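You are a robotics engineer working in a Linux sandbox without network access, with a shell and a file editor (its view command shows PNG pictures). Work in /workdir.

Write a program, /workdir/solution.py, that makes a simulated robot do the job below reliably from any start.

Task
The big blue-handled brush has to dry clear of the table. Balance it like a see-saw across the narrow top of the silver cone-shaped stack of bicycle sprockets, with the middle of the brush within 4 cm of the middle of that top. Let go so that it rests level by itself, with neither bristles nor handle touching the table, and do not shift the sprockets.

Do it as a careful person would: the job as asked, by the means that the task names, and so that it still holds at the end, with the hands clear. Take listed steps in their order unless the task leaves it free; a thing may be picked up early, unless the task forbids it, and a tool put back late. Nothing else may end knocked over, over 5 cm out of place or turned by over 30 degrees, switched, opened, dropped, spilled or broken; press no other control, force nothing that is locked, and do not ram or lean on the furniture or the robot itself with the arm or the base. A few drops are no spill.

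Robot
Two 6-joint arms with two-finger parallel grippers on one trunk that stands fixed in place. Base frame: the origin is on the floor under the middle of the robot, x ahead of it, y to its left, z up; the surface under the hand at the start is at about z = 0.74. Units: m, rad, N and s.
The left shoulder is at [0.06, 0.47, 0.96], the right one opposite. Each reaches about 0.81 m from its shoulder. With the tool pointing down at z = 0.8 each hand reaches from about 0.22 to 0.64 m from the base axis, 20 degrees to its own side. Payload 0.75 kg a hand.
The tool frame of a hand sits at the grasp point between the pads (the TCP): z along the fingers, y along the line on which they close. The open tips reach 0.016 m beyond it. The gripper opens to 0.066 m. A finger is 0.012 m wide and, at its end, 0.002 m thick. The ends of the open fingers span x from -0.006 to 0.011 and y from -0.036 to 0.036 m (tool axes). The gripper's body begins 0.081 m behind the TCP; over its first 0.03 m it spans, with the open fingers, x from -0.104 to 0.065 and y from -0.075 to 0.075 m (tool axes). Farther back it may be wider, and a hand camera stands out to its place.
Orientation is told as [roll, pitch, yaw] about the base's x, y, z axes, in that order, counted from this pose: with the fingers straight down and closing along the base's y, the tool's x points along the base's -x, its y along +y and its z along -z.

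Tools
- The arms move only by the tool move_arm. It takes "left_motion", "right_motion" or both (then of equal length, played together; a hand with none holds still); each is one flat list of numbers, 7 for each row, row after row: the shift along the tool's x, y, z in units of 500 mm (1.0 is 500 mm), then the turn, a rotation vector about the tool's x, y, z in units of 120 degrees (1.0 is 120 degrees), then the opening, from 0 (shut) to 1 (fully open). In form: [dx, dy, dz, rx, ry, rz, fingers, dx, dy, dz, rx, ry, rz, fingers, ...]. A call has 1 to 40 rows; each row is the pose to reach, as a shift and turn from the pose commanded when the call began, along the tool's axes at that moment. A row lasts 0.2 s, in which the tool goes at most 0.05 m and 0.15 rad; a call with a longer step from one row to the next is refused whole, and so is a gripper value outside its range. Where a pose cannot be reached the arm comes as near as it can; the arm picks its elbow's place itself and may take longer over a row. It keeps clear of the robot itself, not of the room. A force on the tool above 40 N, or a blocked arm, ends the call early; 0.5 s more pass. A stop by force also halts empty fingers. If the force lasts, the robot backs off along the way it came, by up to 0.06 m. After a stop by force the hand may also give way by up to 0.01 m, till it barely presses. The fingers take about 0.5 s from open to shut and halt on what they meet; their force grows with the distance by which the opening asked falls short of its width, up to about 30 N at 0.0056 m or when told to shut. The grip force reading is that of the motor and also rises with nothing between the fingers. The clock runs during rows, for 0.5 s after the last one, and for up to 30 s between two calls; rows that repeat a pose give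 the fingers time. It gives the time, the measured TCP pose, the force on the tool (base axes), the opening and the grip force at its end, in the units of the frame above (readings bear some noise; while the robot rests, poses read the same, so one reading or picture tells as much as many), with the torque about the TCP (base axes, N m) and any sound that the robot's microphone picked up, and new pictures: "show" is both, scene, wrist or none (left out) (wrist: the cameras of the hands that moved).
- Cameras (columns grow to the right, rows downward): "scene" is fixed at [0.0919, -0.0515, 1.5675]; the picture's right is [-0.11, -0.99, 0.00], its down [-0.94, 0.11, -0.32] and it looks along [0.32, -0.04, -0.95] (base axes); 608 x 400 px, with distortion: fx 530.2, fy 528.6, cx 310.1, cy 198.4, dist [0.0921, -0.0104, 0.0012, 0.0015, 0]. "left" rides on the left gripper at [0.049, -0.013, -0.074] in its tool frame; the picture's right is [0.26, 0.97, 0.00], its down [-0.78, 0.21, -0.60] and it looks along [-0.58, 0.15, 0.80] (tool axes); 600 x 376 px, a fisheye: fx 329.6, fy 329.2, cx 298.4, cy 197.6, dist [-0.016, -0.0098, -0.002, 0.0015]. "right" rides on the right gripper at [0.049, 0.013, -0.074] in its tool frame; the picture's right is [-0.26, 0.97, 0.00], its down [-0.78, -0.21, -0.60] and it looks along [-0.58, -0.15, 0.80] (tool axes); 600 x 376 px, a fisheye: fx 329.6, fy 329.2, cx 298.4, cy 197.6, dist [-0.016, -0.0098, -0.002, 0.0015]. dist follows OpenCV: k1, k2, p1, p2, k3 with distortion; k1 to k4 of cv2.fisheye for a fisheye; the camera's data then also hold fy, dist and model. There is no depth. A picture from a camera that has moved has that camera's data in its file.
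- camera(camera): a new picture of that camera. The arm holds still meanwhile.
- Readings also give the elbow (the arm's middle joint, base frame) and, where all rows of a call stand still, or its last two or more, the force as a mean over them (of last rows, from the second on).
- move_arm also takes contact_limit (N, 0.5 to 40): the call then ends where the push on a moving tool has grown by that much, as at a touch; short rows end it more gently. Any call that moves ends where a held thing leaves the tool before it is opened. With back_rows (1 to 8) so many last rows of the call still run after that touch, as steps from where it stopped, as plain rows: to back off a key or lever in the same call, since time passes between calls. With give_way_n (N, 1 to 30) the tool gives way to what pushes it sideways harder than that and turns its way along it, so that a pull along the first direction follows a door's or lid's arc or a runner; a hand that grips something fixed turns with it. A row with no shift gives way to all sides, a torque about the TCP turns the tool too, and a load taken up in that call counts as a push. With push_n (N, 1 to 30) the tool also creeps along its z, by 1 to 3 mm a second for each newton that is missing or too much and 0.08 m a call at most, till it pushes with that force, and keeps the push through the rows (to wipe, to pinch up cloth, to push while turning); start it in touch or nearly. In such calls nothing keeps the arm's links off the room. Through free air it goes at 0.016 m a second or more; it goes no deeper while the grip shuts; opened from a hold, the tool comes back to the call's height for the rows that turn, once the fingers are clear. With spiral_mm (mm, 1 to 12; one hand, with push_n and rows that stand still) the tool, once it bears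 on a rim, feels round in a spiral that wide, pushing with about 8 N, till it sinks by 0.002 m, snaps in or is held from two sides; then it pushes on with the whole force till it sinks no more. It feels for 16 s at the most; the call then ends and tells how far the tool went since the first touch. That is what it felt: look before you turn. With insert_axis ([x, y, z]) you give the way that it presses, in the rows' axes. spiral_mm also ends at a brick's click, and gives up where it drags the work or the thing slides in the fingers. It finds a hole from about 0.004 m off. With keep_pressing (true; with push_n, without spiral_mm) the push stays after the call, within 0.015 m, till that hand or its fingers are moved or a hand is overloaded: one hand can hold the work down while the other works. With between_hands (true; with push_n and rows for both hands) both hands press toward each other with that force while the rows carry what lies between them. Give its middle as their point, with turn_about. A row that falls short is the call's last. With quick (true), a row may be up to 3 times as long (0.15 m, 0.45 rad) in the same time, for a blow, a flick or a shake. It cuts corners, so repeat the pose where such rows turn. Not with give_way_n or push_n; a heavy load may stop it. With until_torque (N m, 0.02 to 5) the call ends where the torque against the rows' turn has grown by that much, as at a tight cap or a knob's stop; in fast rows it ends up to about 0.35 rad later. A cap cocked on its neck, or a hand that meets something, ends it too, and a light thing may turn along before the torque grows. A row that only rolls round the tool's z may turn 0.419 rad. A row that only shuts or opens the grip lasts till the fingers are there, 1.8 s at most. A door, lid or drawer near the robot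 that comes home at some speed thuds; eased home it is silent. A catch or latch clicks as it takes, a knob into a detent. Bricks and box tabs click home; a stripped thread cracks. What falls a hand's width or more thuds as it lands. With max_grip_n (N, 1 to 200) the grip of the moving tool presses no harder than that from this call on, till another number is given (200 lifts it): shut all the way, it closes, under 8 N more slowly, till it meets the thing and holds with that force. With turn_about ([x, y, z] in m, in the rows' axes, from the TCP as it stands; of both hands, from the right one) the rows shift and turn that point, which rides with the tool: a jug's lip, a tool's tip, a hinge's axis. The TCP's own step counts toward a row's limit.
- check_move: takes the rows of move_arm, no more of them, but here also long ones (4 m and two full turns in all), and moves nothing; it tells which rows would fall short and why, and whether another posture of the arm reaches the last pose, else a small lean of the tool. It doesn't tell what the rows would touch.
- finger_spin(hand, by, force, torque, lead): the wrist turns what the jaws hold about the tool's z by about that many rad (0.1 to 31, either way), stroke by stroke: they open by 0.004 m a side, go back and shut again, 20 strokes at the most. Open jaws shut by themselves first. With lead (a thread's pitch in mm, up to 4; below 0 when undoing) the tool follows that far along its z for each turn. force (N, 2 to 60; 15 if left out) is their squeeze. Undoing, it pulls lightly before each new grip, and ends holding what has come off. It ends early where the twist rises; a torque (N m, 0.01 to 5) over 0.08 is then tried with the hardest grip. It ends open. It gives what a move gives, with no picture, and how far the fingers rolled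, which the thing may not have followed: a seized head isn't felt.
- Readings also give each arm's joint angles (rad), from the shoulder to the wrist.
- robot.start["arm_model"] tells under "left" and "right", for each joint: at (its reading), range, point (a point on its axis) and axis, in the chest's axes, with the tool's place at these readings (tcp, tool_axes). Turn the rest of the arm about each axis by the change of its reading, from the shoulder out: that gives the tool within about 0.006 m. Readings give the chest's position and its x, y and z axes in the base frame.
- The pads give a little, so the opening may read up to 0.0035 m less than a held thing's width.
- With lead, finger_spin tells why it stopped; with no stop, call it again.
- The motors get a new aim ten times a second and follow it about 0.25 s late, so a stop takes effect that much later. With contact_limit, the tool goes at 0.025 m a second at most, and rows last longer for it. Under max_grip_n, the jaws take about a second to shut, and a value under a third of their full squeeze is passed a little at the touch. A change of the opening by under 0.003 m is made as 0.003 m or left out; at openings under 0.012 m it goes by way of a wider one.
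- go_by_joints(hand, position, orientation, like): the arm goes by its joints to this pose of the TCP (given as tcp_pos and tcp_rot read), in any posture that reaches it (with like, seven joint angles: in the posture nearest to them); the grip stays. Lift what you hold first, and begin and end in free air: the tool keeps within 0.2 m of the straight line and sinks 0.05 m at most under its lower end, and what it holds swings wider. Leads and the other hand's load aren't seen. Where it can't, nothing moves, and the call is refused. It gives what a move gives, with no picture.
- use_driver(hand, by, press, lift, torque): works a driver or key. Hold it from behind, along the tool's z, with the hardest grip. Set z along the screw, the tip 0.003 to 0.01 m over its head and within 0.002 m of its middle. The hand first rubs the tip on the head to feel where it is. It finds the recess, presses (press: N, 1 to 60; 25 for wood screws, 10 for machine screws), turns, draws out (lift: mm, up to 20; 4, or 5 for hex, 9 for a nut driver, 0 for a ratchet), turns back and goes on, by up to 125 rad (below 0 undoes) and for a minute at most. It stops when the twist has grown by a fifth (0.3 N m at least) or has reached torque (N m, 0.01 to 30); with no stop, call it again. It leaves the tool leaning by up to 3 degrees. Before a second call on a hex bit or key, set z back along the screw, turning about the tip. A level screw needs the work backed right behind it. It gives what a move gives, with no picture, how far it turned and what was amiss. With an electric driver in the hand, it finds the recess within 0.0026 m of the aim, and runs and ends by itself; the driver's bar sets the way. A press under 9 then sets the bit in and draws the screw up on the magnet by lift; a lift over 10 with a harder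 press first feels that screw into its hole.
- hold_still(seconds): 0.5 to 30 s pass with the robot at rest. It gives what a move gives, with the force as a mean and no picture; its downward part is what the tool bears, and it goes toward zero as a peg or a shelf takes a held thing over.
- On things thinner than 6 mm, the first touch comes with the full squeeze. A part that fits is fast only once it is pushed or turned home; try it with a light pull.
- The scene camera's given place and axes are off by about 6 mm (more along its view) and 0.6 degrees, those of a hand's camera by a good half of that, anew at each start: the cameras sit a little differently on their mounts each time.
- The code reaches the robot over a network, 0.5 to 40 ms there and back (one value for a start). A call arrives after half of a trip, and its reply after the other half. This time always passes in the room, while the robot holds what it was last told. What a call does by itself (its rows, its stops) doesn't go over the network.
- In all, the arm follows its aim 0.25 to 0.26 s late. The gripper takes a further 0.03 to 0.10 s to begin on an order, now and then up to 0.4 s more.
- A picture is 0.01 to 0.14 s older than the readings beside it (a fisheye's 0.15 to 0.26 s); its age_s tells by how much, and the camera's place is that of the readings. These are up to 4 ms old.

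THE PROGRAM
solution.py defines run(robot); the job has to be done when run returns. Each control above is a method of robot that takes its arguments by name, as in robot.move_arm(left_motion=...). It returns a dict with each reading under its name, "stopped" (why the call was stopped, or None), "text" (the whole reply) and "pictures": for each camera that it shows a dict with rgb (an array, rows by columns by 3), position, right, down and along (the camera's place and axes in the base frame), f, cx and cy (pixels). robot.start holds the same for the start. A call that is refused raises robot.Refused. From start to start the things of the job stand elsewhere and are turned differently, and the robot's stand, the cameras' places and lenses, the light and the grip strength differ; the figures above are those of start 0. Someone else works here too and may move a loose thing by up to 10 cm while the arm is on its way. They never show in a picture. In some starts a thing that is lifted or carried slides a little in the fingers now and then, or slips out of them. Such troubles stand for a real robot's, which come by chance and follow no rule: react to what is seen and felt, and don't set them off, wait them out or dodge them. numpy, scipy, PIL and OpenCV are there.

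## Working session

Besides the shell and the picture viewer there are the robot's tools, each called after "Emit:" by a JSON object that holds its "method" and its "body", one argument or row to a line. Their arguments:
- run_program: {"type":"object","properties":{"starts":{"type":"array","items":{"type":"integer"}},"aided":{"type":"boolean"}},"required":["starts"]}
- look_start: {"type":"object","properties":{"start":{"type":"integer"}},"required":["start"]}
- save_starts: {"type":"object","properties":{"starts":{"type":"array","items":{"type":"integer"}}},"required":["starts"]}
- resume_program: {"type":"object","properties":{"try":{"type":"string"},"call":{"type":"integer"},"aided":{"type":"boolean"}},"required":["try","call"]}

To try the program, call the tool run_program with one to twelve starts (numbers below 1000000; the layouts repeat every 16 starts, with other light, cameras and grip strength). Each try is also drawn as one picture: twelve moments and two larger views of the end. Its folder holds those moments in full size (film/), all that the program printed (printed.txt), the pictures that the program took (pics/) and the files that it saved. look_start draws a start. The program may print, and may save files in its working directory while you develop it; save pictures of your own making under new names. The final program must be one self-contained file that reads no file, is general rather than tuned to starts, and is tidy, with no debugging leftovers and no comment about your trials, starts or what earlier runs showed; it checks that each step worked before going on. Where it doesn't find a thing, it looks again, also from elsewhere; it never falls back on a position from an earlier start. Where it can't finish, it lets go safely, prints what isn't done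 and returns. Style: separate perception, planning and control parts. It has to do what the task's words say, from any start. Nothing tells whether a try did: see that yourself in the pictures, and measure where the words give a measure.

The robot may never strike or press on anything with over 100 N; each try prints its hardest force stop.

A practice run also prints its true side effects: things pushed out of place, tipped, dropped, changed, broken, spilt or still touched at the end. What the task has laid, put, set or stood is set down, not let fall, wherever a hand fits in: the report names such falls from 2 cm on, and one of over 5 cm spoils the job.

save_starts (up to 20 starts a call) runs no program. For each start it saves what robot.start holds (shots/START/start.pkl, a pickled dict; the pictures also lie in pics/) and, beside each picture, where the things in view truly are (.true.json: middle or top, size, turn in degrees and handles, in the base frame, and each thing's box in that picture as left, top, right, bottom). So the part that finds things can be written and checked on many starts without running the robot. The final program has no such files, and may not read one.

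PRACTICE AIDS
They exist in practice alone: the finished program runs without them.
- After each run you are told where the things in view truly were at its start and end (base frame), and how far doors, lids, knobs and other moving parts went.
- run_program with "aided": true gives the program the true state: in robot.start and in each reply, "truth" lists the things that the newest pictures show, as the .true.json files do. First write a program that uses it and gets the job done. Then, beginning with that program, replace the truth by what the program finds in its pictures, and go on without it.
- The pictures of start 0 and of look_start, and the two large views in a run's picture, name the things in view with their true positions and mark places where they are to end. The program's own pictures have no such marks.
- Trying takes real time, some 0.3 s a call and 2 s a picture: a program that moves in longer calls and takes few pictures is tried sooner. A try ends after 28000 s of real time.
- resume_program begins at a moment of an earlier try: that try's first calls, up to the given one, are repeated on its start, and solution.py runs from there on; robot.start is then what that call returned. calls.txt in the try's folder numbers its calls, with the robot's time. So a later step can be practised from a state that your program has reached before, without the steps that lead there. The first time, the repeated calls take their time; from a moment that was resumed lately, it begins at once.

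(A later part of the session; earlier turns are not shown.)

```bash
cd /workdir/dev; ls; wc -l p*.py; cat p0_head.py p2_plan.py
```

```text
base.py
build.sh
bundle.py
cal.py
cam.py
ctl.py
data.py
dbg.py
drop.py
e1.py
e2.py
e3.py
e4.py
e5.py
e6.py
e7.py
e8.py
ed.py
fe.py
fitshape.py
fitshape2.py
fitstack.py
frames.py
kin.py
m1.py
new1
old1
p0_head.py
p1_see.py
p1b_find.py
p2_plan.py
p3_move.py
p4_job.py
proxy.py
rep.py
t1.py
t2.py
t3.py
t4.py
tr.py
v1.py
v2.py
v3.py
v4.py
v5.py
  114 p0_head.py
  213 p1_see.py
  115 p1b_find.py
  200 p2_plan.py
  146 p3_move.py
  234 p4_job.py
   28 proxy.py
 1050 total
"""Balance the big blue brush across the top of the sprocket stack.

Perception fits outlines of the brush, the stack and the fingertips to camera pictures.
Planning picks a hand, a grasp and, if no hand reaches both things, a spot for changing hands.
Control moves the soft arms precisely, and the job ties the steps together and checks each one.
"""
from collections import Counter
from dataclasses import dataclass
from functools import partial
from itertools import product

import cv2
import numpy as np
from scipy.interpolate import PchipInterpolator
from scipy.ndimage import distance_transform_edt
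from scipy.spatial.transform import Rotation

# ======================================================================================
# Geometry
# ======================================================================================

TABLE_Z = 0.74
UP = np.array([0.0, 0.0, 1.0])

# Brush frame: origin in its middle, x toward the bristles, z up when it lies flat.
BRUSH_HALF_THICKNESS = 0.0085
BALANCE_X = 0.006
HANDLE_X = (-0.110, -0.107, -0.100, -0.088, -0.075, -0.060, -0.045, -0.033, -0.020, -0.008, 0.005, 0.018)
HANDLE_HALF_WIDTH = (0.0005, 0.0076, 0.0125, 0.0144, 0.0148, 0.0132, 0.0108, 0.0095, 0.0114, 0.0167, 0.0211, 0.0237)
HANDLE_HALF_THICKNESS = 0.0065
HANDLE_MIDDLE_X = -0.041
# The head's cross-sections: at the ferrule's two ends and at the bristles' tips.
HEAD_X = (0.0166, 0.0532, 0.1088)
HEAD_HALF_WIDTH = (0.0237, 0.0256, 0.0256)
HEAD_HALF_THICKNESS = (0.0064, 0.007, 0.0022)
BRISTLE_HALF_THICKNESS = 0.0076

# Stack frame: origin in the middle of its flat top.
STACK_HEIGHT = 0.034
STACK_RADIUS = 0.0565
STACK_RIM_DEPTH = 0.0295
TOP_RADIUS = 0.0245
BORE_RADIUS = 0.0144

# Hand frame: origin at the TCP, x ahead (away from the hand's camera), z up the fingers toward the wrist.
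HAND_TO_TOOL = np.diag([-1.0, 1.0, -1.0])
FULL_OPENING = 0.066
LEAST_WIDTH = 0.006  # of the fingers with any part of the brush between them
TIP_LENGTH = 0.016
WRIST_LENGTH = 0.2
# A finger's edge as its camera sees it, with y counted outward from the pad.
FINGER_EDGE = np.array([[0.011, 0.0018, 0.02], [-0.0016, -0.0012, -0.016],
                        [-0.0081, 0.0007, -0.016], [-0.0154, 0.0161, 0.02]])


def turn(vector):
    """Rotation matrix of a rotation vector."""
    return cv2.Rodrigues(np.asarray(vector, float))[0]


def turn_vector(matrix):
    return Rotation.from_matrix(matrix).as_rotvec()


def wrap(angle):
    return (angle + np.pi) % (2 * np.pi) - np.pi


def unit(vectors):
    return vectors / np.maximum(np.linalg.norm(vectors, axis=-1, keepdims=True), 1e-12)


@dataclass
class Pose:
    """A position and the axes (columns) of a frame, or a batch of them."""
    pos: np.ndarray
    rot: np.ndarray

    @staticmethod
    def at(pos, yaw=0.0, pitch=0.0, roll=0.0):
        """A frame headed along yaw whose x axis rises by pitch, rolled about that axis."""
        angles = np.stack(np.broadcast_arrays(roll, -pitch, yaw), axis=-1)
        return Pose(np.array(pos, float), Rotation.from_euler("xyz", angles).as_matrix())

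    def __matmul__(self, other):
        return Pose(self.place(other.pos), self.rot @ other.rot)

    def __getitem__(self, index):
        return Pose(self.pos[index], self.rot[index])

    def inverse(self):
        return Pose(-self.rot.T @ self.pos, self.rot.T)

    def place(self, points):
        return self.pos + np.einsum("...ij,...j->...i", self.rot, points)

    def local(self, points):
        return (points - self.pos) @ self.rot

    def shifted(self, shift):
        return Pose(self.pos + shift, self.rot)

    @property
    def yaw(self):
        return np.arctan2(self.rot[..., 1, 0], self.rot[..., 0, 0])

    @property
    def pitch(self):
        return np.arcsin(np.clip(self.rot[..., 2, 0], -1, 1))

    @property
    def roll(self):
        return np.arctan2(self.rot[..., 2, 1], self.rot[..., 2, 2])



# ======================================================================================
# Planning
# ======================================================================================

STRETCH_RANGE = (0.2, 0.575)  # from shoulder to wrist
MAX_TWIST = np.radians(152)
MAX_PICK_TILT = np.radians(20)
MAX_TILT = np.radians(27)
TIP_DEPTH = 0.006  # of the fingertips under the middle of the brush
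CARRY_HEIGHT = 0.06
SECOND_PICK_COST = 1.5
RETRY_COST = 0.7
DEAD_END_COST = 100.0
YAWS = np.radians(np.arange(0, 360, 10))


def bearing(shoulder, pos):
    return np.arctan2(pos[..., 1] - shoulder[1], pos[..., 0] - shoulder[0])


def wrist_twist(shoulder, hand):
    """How far the hand is turned from heading straight away from its shoulder."""
    return wrap(hand.yaw - bearing(shoulder, hand.pos))


def body_gap(hand):
    """How much nearer to the robot's trunk the gripper could come. The trunk recedes toward its top."""
    nearest = np.minimum(hand.place(0.1 * UP)[..., 0], hand.place(WRIST_LENGTH * UP)[..., 0])
    return nearest - np.interp(hand.pos[..., 2], [0.76, 0.85], [0.247, 0.212])


def strain(shoulder, hand):
    """A cost for holding the hand at a pose. It is infinite where the arm cannot work."""
    stretch = np.linalg.norm(hand.place(WRIST_LENGTH * UP) - shoulder, axis=-1)
    twist = np.abs(wrist_twist(shoulder, hand)) / MAX_TWIST
    gap = body_gap(hand)
    cost = (np.maximum(stretch - 0.46, 0) / 0.1) ** 4 + 0.2 * twist ** 2 + (np.maximum(0.03 - gap, 0) / 0.02) ** 2
    return np.where((stretch > STRETCH_RANGE[0]) & (stretch < STRETCH_RANGE[1]) & (twist < 1) & (gap > 0), cost, np.inf)


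def within_reach(shoulder, hand):
    """The pose, shifted and turned back as far as it takes for the arm to hold it."""
    outward = hand.place(WRIST_LENGTH * UP) - shoulder
    hand = hand.shifted(-unit(outward * [1, 1, 0]) * max(np.linalg.norm(outward) - 0.555, 0))
    hand = hand.shifted([max(0.01 - body_gap(hand), 0), 0, 0])
    twist = wrist_twist(shoulder, hand)
    return Pose(hand.pos, turn(UP * (np.clip(twist, -MAX_TWIST, MAX_TWIST) - twist)) @ hand.rot)


def overview_pose(shoulder, point, yaw, wrist_height=0.315):
    """A pose from which the hand's camera sees the point between the fingers."""
    return within_reach(shoulder, Pose.at(point + wrist_height * UP, yaw, -0.26) @ Pose.at(-WRIST_LENGTH * UP))


def beside_poses(shoulder, hand, stack):
    """The hand's pose, shifted in several ways so that its camera sees the stack past the brush that it holds."""
    poses = [hand.shifted((stack.pos - hand.place([-0.02, side * np.sign(shoulder[1]), -0.05])) * [1, 1, 0])
             for side in (0.06, -0.065, 0.08, -0.085)]
    costs = [strain(shoulder, pose) + 0.5 * rank for rank, pose in enumerate(poses)]
    return [within_reach(shoulder, poses[index]) for index in np.argsort(costs, kind="stable")]


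def depth(brush):
    """How far the brush reaches down from its middle."""
    return np.abs(brush.rot[..., 2, :]) @ [HEAD_X[-1], HEAD_HALF_WIDTH[-1], BRUSH_HALF_THICKNESS]


def holding(brush, load):
    """The hand's pose that brings its load to this pose, as nearly as the hand may lean."""
    hand = brush @ load.inverse()
    hand = Pose.at(hand.pos, hand.yaw, np.clip(hand.pitch, -MAX_TILT, MAX_TILT), np.clip(hand.roll, -MAX_TILT, MAX_TILT))
    held = hand @ load
    return hand.shifted(brush.pos - held.pos + np.multiply.outer(depth(held) - depth(brush), UP))


def is_level(brush, tolerance):
    return (np.abs(brush.pitch) < tolerance) & (np.abs(brush.roll) < LEVEL_ROLL)


def balanced_pose(stack, yaw):
    return Pose.at(stack.pos, yaw) @ Pose.at([-BALANCE_X, 0, BRUSH_HALF_THICKNESS])


def is_centred(brush, stack, slack=0.0):
    """Whether the brush's weight lies well within the stack's top."""
    x, y, _ = brush.local(stack.pos)
    return abs(x - BALANCE_X) < 0.017 + slack and abs(y) < 0.011 + slack


def is_balanced(brush, stack):
    gap = -brush.local(stack.pos)[2] - BRUSH_HALF_THICKNESS
    return is_centred(brush, stack) and is_level(brush, np.radians(11)) and abs(gap) < 0.015


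@dataclass(frozen=True)
class Grasp:
    """A hold across the brush at x. The hand heads for the bristles (way 1) or the handle (way -1)."""
    x: float
    opening: float
    cost: float
    way: int
    tilt: float
    lean: float

    def hand(self, brush):
        tilt = np.clip(self.tilt + self.way * brush.pitch, -MAX_PICK_TILT, MAX_PICK_TILT)
        tips = Pose.at(brush.place([self.x, 0, 0]) - TIP_DEPTH * UP, brush.yaw + np.arccos(self.way), tilt, self.lean)
        return tips @ Pose.at(TIP_LENGTH * UP)

    def load(self, brush):
        """The brush's pose in the hand's frame."""
        return self.hand(brush).inverse() @ brush


def grasps_at(x, opening, cost, leans=(0.0,)):
    return [Grasp(x, opening, cost + 0.5 * (way < 0) + 0.6 * abs(tilt), way, tilt, lean)
            for way, tilt, lean in product((1, -1), (0.0, 0.26, -0.26), leans)]


# The ferrule's flat sides, close to the centre of mass, give the best hold. The handle needs less room,
# and it is narrow enough to be taken with the hand leaning sideways, away from the robot's trunk.
UPRIGHT_GRASPS = grasps_at(0.03, FULL_OPENING, 0.0) + grasps_at(-0.033, 0.045, 0.8)
GRASPS = (UPRIGHT_GRASPS + grasps_at(-0.033, 0.036, 2.5, (0.24, -0.24))
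          + grasps_at(-0.07, 0.05, 3.0) + grasps_at(-0.07, 0.043, 4.5, (0.24, -0.24)))


def finger_cost(scene, grasp, hand):
    """A cost for the open fingertips being near other things. It is infinite where they would meet the stack."""
    cost = 0.0
    for side in (1, -1):
        tip = hand.place([0, side * (grasp.opening / 2 + 0.003), -TIP_LENGTH])
        offset = tip - scene.stack.pos
        cone_radius = TOP_RADIUS - offset[..., 2] * (STACK_RADIUS - TOP_RADIUS) / STACK_HEIGHT
        gap = np.maximum(np.linalg.norm(offset[..., :2], axis=-1) - cone_radius, offset[..., 2] + 0.012)
        cost = cost + np.where(gap > 0.002, 100 * np.maximum(0.015 - gap, 0), np.inf)
        cost = cost + 60 * np.maximum(0.015 - scene.room(tip), 0)
    return cost


def pick_cost(scene, shoulder, grasp, brush):
    hand = grasp.hand(brush)
    return grasp.cost + strain(shoulder, hand) + finger_cost(scene, grasp, hand)


@dataclass
class Placing:
    """Where the brush is to be put, and what that costs together with all that has to follow."""
    brush: Pose
    on_stack: bool
    cost: float


def plan_balancing(scene, shoulder, load):
    """The best heading for balancing the brush: easy for the arm, with both ends over bare table."""
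    brushes = balanced_pose(scene.stack, YAWS)
    hands = holding(brushes, load)
    cost = np.where(is_level(hands @ load, 0.08) & (abs(load.roll) < LEVEL_ROLL), strain(shoulder, hands), np.inf)
    for end in (-0.1, 0.1):
        cost = cost + 10 * np.maximum(0.04 - scene.room(brushes.place([end, 0, 0])), 0)
    return Placing(brushes[cost.argmin()], True, cost.min())


class Planner:
    """Chooses the grasp and the placing. If no hand reaches both things, the brush changes hands on the table."""

    def __init__(self, scene, shoulders):
        self.scene, self.shoulders = scene, shoulders
        x, y, yaw = (grid.ravel() for grid in np.meshgrid(np.arange(0.2, 0.5, 0.015), np.arange(-0.3, 0.3, 0.025), YAWS))
        self.spots = Pose.at(np.c_[x, y, np.full(len(x), TABLE_Z + BRUSH_HALF_THICKNESS)], yaw)
        margin = np.min([scene.room(self.spots.place([along, 0, 0])) - (0.03 if along > -0.02 else 0.015)
                         for along in np.linspace(-0.1, 0.09, 9)], axis=0)
        onward = np.full(len(x), DEAD_END_COST)
        for shoulder, grasp in product(shoulders, UPRIGHT_GRASPS) if scene.stack else ():
            balancing = plan_balancing(scene, shoulder, grasp.load(self.spots[0]))
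            onward = np.minimum(onward, pick_cost(scene, shoulder, grasp, self.spots) + balancing.cost)
        crowding = np.where(margin > 0.005, (np.maximum(0.04 - margin, 0) / 0.025) ** 2, np.inf)
        cramping = (np.maximum(0.33 - x, 0) / 0.045) ** 2
        self.spot_costs = SECOND_PICK_COST + crowding + cramping + onward

    def laying(self, shoulder, load):
        """The best spot on the table for the brush that a hand holds."""
        cost = self.spot_costs + strain(shoulder, holding(self.spots, load))
        return Placing(self.spots[cost.argmin()], False, cost.min())

    def placing(self, shoulder, load):
        options = [self.laying(shoulder, load)]
        if self.scene.stack:
            options.append(plan_balancing(self.scene, shoulder, load))
        return min(options, key=lambda option: option.cost)

    def picking(self, attempts):
        """The hand's index and the grasp that get the job done at the least cost, or None. Repeats cost extra."""
        brush, costs = self.scene.brush, {None: DEAD_END_COST}
        for (index, shoulder), grasp in product(enumerate(self.shoulders), GRASPS):
            cost = pick_cost(self.scene, shoulder, grasp, brush) + RETRY_COST * attempts[index][grasp]
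            if cost < min(costs.values()):
                costs[index, grasp] = cost + self.placing(shoulder, grasp.load(brush)).cost
        return min(costs, key=costs.get)
```

```bash
cd /workdir/dev; cat p3_move.py p4_job.py
```

```text
# ======================================================================================
# Control
# ======================================================================================

class Setback(Exception):
    """A step did not work out, so the job has to look again and plan anew."""


class Kinematics:
    """One arm's six moving joints, after the model that the robot gives at the start."""
    JOINTS = [0, 1, 3, 4, 5, 6]

    def __init__(self, start, side):
        model, chest = start["arm_model"][side], np.array(start["chest position"])
        self.rest_angles = np.array(model["at"])[self.JOINTS]
        self.points = chest + np.array(model["point"])[self.JOINTS]
        self.axes = unit(np.array(model["axis"])[self.JOINTS])
        tool_axes = Rotation.from_matrix(np.array(model["tool_axes"]).T).as_matrix()
        self.rest_pose = Pose(chest + model["tcp"], tool_axes @ HAND_TO_TOOL)
        self.shoulder = self.points[1]

    def forward(self, angles):
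        """The hand's pose and its Jacobian."""
        link, points, axes = Pose(np.zeros(3), np.eye(3)), [], []
        for point, axis, angle in zip(self.points, self.axes, angles - self.rest_angles):
            points.append(link.place(point))
            axes.append(link.rot @ axis)
            swing = turn(axis * angle)
            link = link @ Pose(point - swing @ point, swing)
        hand = link @ self.rest_pose
        return hand, np.hstack([np.cross(axes, hand.pos - points), axes]).T

    def inverse(self, pose, angles):
        for _ in range(30):
            hand, jacobian = self.forward(angles)
            error = np.r_[pose.pos - hand.pos, turn_vector(pose.rot @ hand.rot.T)]
            if np.abs(error).max() < 1e-5:
                break
            step = np.linalg.solve(jacobian.T @ jacobian + 1e-5 * np.eye(6), jacobian.T @ error)
            angles = angles + step * min(1.0, 0.3 / np.abs(step).max())
        return angles

    def friction(self, angles):
        """Per joint: the lead that its aim needs to bear the arm's weight, and the further lead that makes it slip."""
        lever = np.linalg.norm((self.forward(angles)[0].place(0.1 * UP) - self.shoulder)[:2])
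        sag = [0.0, 0.12 - 3.1 * lever, -0.4, 0.0, 0.0, 0.0]
        slip = [0.15, 0.32 + 1.62 * lever, 0.32, 0.14, 0.22, 0.18]
        return np.radians(sag), np.radians(slip)


class Arm:
    """Moves one hand along straight lines, leading each joint by what its sag and friction take."""
    ROW_SHIFT, ROW_TURN, ROWS_PER_CALL = 0.045, 0.14, 20

    def __init__(self, robot, side):
        self.robot, self.side = robot, side
        self.readings = robot.start
        self.model = Kinematics(robot.start, side)
        self.shoulder = self.model.shoulder
        self.aim = self.angles + self.model.friction(self.angles)[0]
        self.opening = 1.0

    @property
    def angles(self):
        return np.array(self.readings[f"{self.side}_joint angles"])[Kinematics.JOINTS]

    @property
    def pose(self):
        rot = Rotation.from_euler("xyz", self.readings[f"{self.side}_tcp_rot"]).as_matrix()
        return Pose(np.array(self.readings[f"{self.side}_tcp_pos"]), rot)

    @property
    def width(self):
        return self.readings[f"{self.side}_gripper_width"]

    def move(self, target, stride=0.025):
        """One pass to the target, at stride metres a row."""
        first = angles = self.angles
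        model_error = self.pose.inverse() @ self.model.forward(first)[0]
        sag, slip = self.model.friction(first)
        lean, aims = np.clip((self.aim - first - sag) / slip, -1, 1), []
        for pose in self._line(target, stride):
            previous, angles = angles, self.model.inverse(pose @ model_error, angles)
            lean = np.clip(lean + (angles - previous) / np.radians(0.08), -1, 1)
            sag, slip = self.model.friction(angles)
            aims.append(angles + sag + slip * lean)

        self._follow([self.model.forward(aim)[0] for aim in (self.aim, *aims)])
        sag, slip = self.model.friction(self.angles)
        neutral, slipped = self.angles + sag, np.abs(self.angles - first) > np.radians(0.4)
        self.aim = np.where(slipped, neutral + slip * lean, np.clip(aims[-1], neutral - slip, neutral + slip))
        if np.linalg.norm(self.pose.pos - target.pos) > 0.03:
            raise Setback(f"the {self.side} arm cannot get to where it was sent")

    def reach(self, target, stride=0.025, tolerance=0.0025):
        """Moves to the target and corrects what is left."""
        for _ in range(3):
            self.move(target, stride)
            if np.linalg.norm(self.pose.pos - target.pos) < tolerance:
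                return

    def grip(self, width):
        self.opening = min(width / FULL_OPENING, 1.0)
        self._send([[0.0] * 6] * 4)

    def picture(self):
        """A picture from the hand's camera, taken when the arm has come to rest."""
        self._send([[0.0] * 6], show="wrist")
        return self.readings["pictures"][self.side]

    def _line(self, target, stride):
        """Poses along the way. The hand turns the way round that keeps the wrist within its range."""
        start = self.pose
        twist = wrist_twist(self.shoulder, target) - wrist_twist(self.shoulder, start)
        tilt = turn_vector((turn(UP * (target.yaw - start.yaw)) @ start.rot).T @ target.rot)
        count = max(np.linalg.norm(target.pos - start.pos) / stride, (abs(twist) + np.linalg.norm(tilt)) / 0.12)
        for share in np.linspace(0, 1, int(count) + 2)[1:]:
            pos = start.pos + share * (target.pos - start.pos)
            swing = bearing(self.shoulder, pos) - bearing(self.shoulder, start.pos)
            yield Pose(pos, turn(UP * (swing + share * twist)) @ start.rot @ turn(share * tilt))

    def _follow(self, aims):
        poses = aims[:1]
        for before, after in zip(aims, aims[1:]):
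            shift, twist = after.pos - before.pos, turn_vector(before.rot.T @ after.rot)
            count = int(max(np.linalg.norm(shift) / self.ROW_SHIFT, np.linalg.norm(twist) / self.ROW_TURN)) + 1
            poses += [Pose(before.pos + share * shift, before.rot @ turn(share * twist))
                      for share in np.linspace(0, 1, count + 1)[1:]]
        for index in range(0, len(poses) - 1, self.ROWS_PER_CALL):
            steps = [poses[index].inverse() @ pose for pose in poses[index + 1:index + 1 + self.ROWS_PER_CALL]]
            self._send([[*HAND_TO_TOOL @ step.pos / 0.5, *HAND_TO_TOOL @ turn_vector(step.rot) / np.radians(120)]
                        for step in steps])
            if "out of reach" in self.readings["text"]:
                return

    def _send(self, rows, **options):
        options[f"{self.side}_motion"] = [float(value) for row in rows for value in (*row, self.opening)]
        try:
            self.readings = self.robot.move_arm(**options)
        except self.robot.Refused as refusal:
            raise Setback(f"a move of the {self.side} arm was refused ({refusal})") from refusal
        if self.readings["stopped"]:
            self.aim = self.angles + self.model.friction(self.angles)[0]
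            raise Setback(f"the {self.side} arm stopped ({self.readings['stopped']})")


class Hand:
    """An arm with its camera: looks, picks the brush and puts it down, each under the camera's guidance."""
    CLEAR_Z = TABLE_Z + 0.1

    def __init__(self, robot, side):
        self.arm, self.eye = Arm(robot, side), HandEye()
        self.shoulder = self.arm.shoulder
        self.load = None  # the held brush's pose in the hand's frame
        self.origin = None  # where the held brush was picked up, as this hand saw it
        self.opening = FULL_OPENING
        self.attempts = Counter()  # how often each grasp was chosen
        self.tries = 0  # to place the brush that is held now

    def look(self):
        picture = self.arm.picture()
        return self.eye.view(picture, self.arm.pose, self.arm.width)

    def travel(self, target):
        """Rises clear of the things on the table and goes to the target, or to that height over it."""
        start = self._raised(self.arm.pose)
        if start.pos[2] > self.arm.pose.pos[2] + 0.008:
            self.arm.move(start, stride=0.012)
        if not self.load and self.arm.opening < 1:
            self.arm.grip(FULL_OPENING)
        self.arm.move(self._raised(target), stride=0.02 if self.load else 0.035)

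    def step_aside(self):
        """Gets out of the scene camera's view, with the brush if it is still between the fingers."""
        if self.load:
            self.arm.grip(0)
            if self.arm.width < LEAST_WIDTH:
                self.load = None
        side = np.sign(self.shoulder[1])
        if self.load:
            target = Pose.at([0.38, 0.38 * side, TABLE_Z], wrist_twist(self.shoulder, self.arm.pose), self.arm.pose.pitch)
        else:
            target = Pose.at([0.33, 0.47 * side, TABLE_Z + 0.19])
        if np.linalg.norm(self._raised(target).pos - self.arm.pose.pos) > 0.02:
            self.travel(within_reach(self.shoulder, target))

    def inspect(self, brush, yaw):
        """Looks closely at where the brush should be. Gives the brush and, if it is in view, the stack."""
        self.travel(overview_pose(self.shoulder, brush.pos, yaw))
        view = self.look()
        seen = find_brush(view, FLAT + PROPPED + ROLLED, [brush])
        if not seen or np.linalg.norm((seen.pos - brush.pos)[:2]) > 0.04 or abs(wrap(seen.yaw - brush.yaw)) > 0.25:
            raise Setback("the brush is not where it was")
        view.hide_brush(seen)
        return seen, find_stack(view)

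    def pick(self, grasp, brush):
        self.opening, self.tries = grasp.opening, 0
        self.travel(within_reach(self.shoulder, grasp.hand(brush)))
        if grasp.opening < FULL_OPENING:
            self.arm.grip(grasp.opening)
        brush = self._line_up(grasp, brush, 0.028, [0.008, 0.003, 0.008])
        brush = self._line_up(grasp, brush, 0.0, [0.006, 0.005, 0.003])
        self.arm.grip(0)
        self.load, self.origin = self.arm.pose.inverse() @ brush, brush
        try:
            self._check_load()
        except Setback:
            self._open()
            raise
        self.travel(self.arm.pose)
        self._check_load()

    def balance(self, yaw, stack):
        """Sets the held brush down across the stack's top. Gives the pose in which it was let go."""
        stack = self._find_stack(holding(balanced_pose(stack, yaw), self.load), stack)
        for gap in (0.02, 0.006, 0.006, 0.006):
            self.arm.reach(holding(balanced_pose(stack, yaw), self.load).shifted(gap * UP), stride=0.012)
            stack = fit_stack(self._check_load(), [stack], [0.004, 0.004, 0.003, 0.02, 0.02, 0.001], 10) or stack
            error = balanced_pose(stack, yaw).local((self.arm.pose @ self.load).pos)
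            if gap < 0.01 and np.all(np.abs(error[:2]) < [0.005, 0.004]):
                return self._let_go(balanced_pose(stack, yaw))
        raise Setback("the brush does not line up with the stack")

    def lay(self, spot):
        """Lays the held brush on the table, at the height at which this hand has found it lying."""
        rise = self.origin.pos[2] - spot.pos[2]
        spot = spot.shifted(rise * UP) if abs(rise) < 0.015 else spot
        self.travel(holding(spot, self.load))
        stack = find_stack(self._check_load())
        if stack and np.all(np.abs(spot.local(stack.pos)[:2]) < STACK_RADIUS + np.array([0.1, 0.02])):
            raise Setback("the stack stands where the brush was to be laid")
        self.arm.reach(holding(spot, self.load).shifted(0.012 * UP), stride=0.012)
        self._let_go(spot)

    def put_back(self):
        self.travel(holding(self.origin, self.load))
        self._let_go(self.origin)

    def _raised(self, pose):
        if not self.load:
            return pose.shifted(max(self.CLEAR_Z - pose.pos[2], 0) * UP)
        brush = pose @ self.load
        return pose.shifted(max(TABLE_Z + CARRY_HEIGHT + depth(brush) - brush.pos[2], 0) * UP)

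    def _line_up(self, grasp, brush, height, tolerance):
        """Brings the fingers to this height over their grasp, till the camera shows them there."""
        for _ in range(4):
            self.arm.reach(grasp.hand(brush).shifted(height * UP), stride=0.012)
            brush = fit_brush(self.look(), [brush], [0.008, 0.008, 0.006, 0.03, 0.04, 0.06])
            if not brush:
                raise Setback("the brush has moved")
            error = grasp.hand(brush).shifted(height * UP).local(self.arm.pose.pos)
            if np.all(np.abs(error) < tolerance):
                return brush
        raise Setback("the fingers do not line up with the brush")

    def _find_stack(self, hand, stack):
        """Looks past the held brush at where the stack should be."""
        for pose in beside_poses(self.shoulder, hand, stack):
            self.travel(pose)
            seen = find_stack(self._check_load())
            if seen and np.linalg.norm(seen.pos - stack.pos) < 0.04:
                return seen
        raise Setback("the stack is not where it was")

    def _check_load(self):
        """Measures anew how the brush sits in the fingers. Gives the view with the brush masked."""
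        view, hand = self.look(), self.arm.pose
        slid = [Pose.at([shift, 0, 0], 0, pitch) @ self.load for shift, pitch in product((0, -0.02, 0.02), (0, -0.25, 0.25))]
        rolled = [self.load @ Pose.at(np.zeros(3), roll=roll) for roll in (0.8, -0.8, np.pi / 2)]
        brush = fit_brush(view, [hand @ load for load in slid + rolled], [0.01, 0.004, 0.004, 0.05, 0.08, 0.06])
        if self.arm.width < LEAST_WIDTH or not brush:
            raise Setback("the brush does not sit in the fingers")
        self.load = hand.inverse() @ brush
        view.hide_brush(brush)
        return view

    def _let_go(self, brush):
        """Lowers the brush till it bears lightly at this pose and releases it. Gives the pose that it then had."""
        self.arm.move(holding(brush, self.load).shifted(-0.003 * UP), stride=0.004)
        brush = self.arm.pose @ self.load
        self._open()
        return brush

    def _open(self):
        self.load = None
        self.arm.grip(max(self.opening, self.arm.width + 0.02))
        self.arm.move(self.arm.pose @ Pose.at(0.035 * UP), stride=0.008)


# ======================================================================================
# The job
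# ======================================================================================

ROUNDS = 12
LOOKOUTS = [(0.36, 0.2), (0.36, 0.08), (0.36, 0.32), (0.3, -0.02), (0.48, 0.16)]  # x, and y toward the hand's own side


def search(hands, brush, stack):
    """Looks over the table with the free hands' cameras for what the scene camera has missed."""
    held = any(hand.load for hand in hands)
    for hand in hands:
        for x, y in LOOKOUTS:
            if hand.load or (stack and (brush or held)):
                break
            point = np.array([x, y * np.sign(hand.shoulder[1]), TABLE_Z])
            hand.travel(overview_pose(hand.shoulder, point, 0.0, wrist_height=0.42))
            seen_brush, seen_stack = find_things(hand.look())
            brush, stack = brush or seen_brush, stack or seen_stack
        hand.step_aside()
    return None if held else brush, stack


def survey(robot, hands):
    for hand in hands:
        hand.step_aside()
    view = View(robot.camera(camera="scene")["pictures"]["scene"])
    return Scene(view, *search(hands, *find_things(view)))


def advance(hands, scene):
    """Takes the brush one placing further. Tells whether a hand's camera then shows it balanced."""
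    planner = Planner(scene, [hand.shoulder for hand in hands])
    hand = next((hand for hand in hands if hand.load), None)
    if hand and hand.tries >= 2:
        hand.put_back()
        return False
    if not hand:
        if not (scene.brush and scene.stack):
            raise Setback("the stack is not to be seen" if scene.brush else "the brush is not to be seen")
        picking = planner.picking([hand.attempts for hand in hands])
        if not picking:
            raise Setback("no hand can take the brush to the stack")
        hand, grasp = hands[picking[0]], picking[1]
        hand.attempts[grasp] += 1
        brush, stack = hand.inspect(scene.brush, grasp.hand(scene.brush).yaw)
        if stack and is_balanced(brush, stack):
            return True
        hand.pick(grasp, brush)

    hand.tries += 1
    placing = planner.placing(hand.shoulder, hand.load)
    if not np.isfinite(placing.cost):
        raise Setback("there is no place for the brush")
    if not placing.on_stack:
        hand.lay(placing.brush)
        return False
    brush, stack = hand.inspect(hand.balance(placing.brush.yaw, scene.stack), hand.arm.pose.yaw)
    return bool(stack) and is_balanced(brush, stack)


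def give_up(hands):
    print("Not done: the brush is not balanced on the sprocket stack.")
    for hand in hands:
        try:
            hand.step_aside()
            if hand.load:
                hand.put_back()
                hand.step_aside()
        except Setback as setback:
            print(f"Could not clear the hand away: {setback}.")


def run(robot):
    hands = [Hand(robot, "left"), Hand(robot, "right")]
    balanced = False
    for _ in range(ROUNDS):
        try:
            scene = survey(robot, hands)
            if balanced and scene.brush and scene.stack and is_centred(scene.brush, scene.stack, slack=0.01):
                print("Done: the brush rests level on the sprocket stack.")
                return
            balanced = False
            balanced = advance(hands, scene)
        except Setback as setback:
            print(f"Looking again: {setback}.")
    give_up(hands)
```

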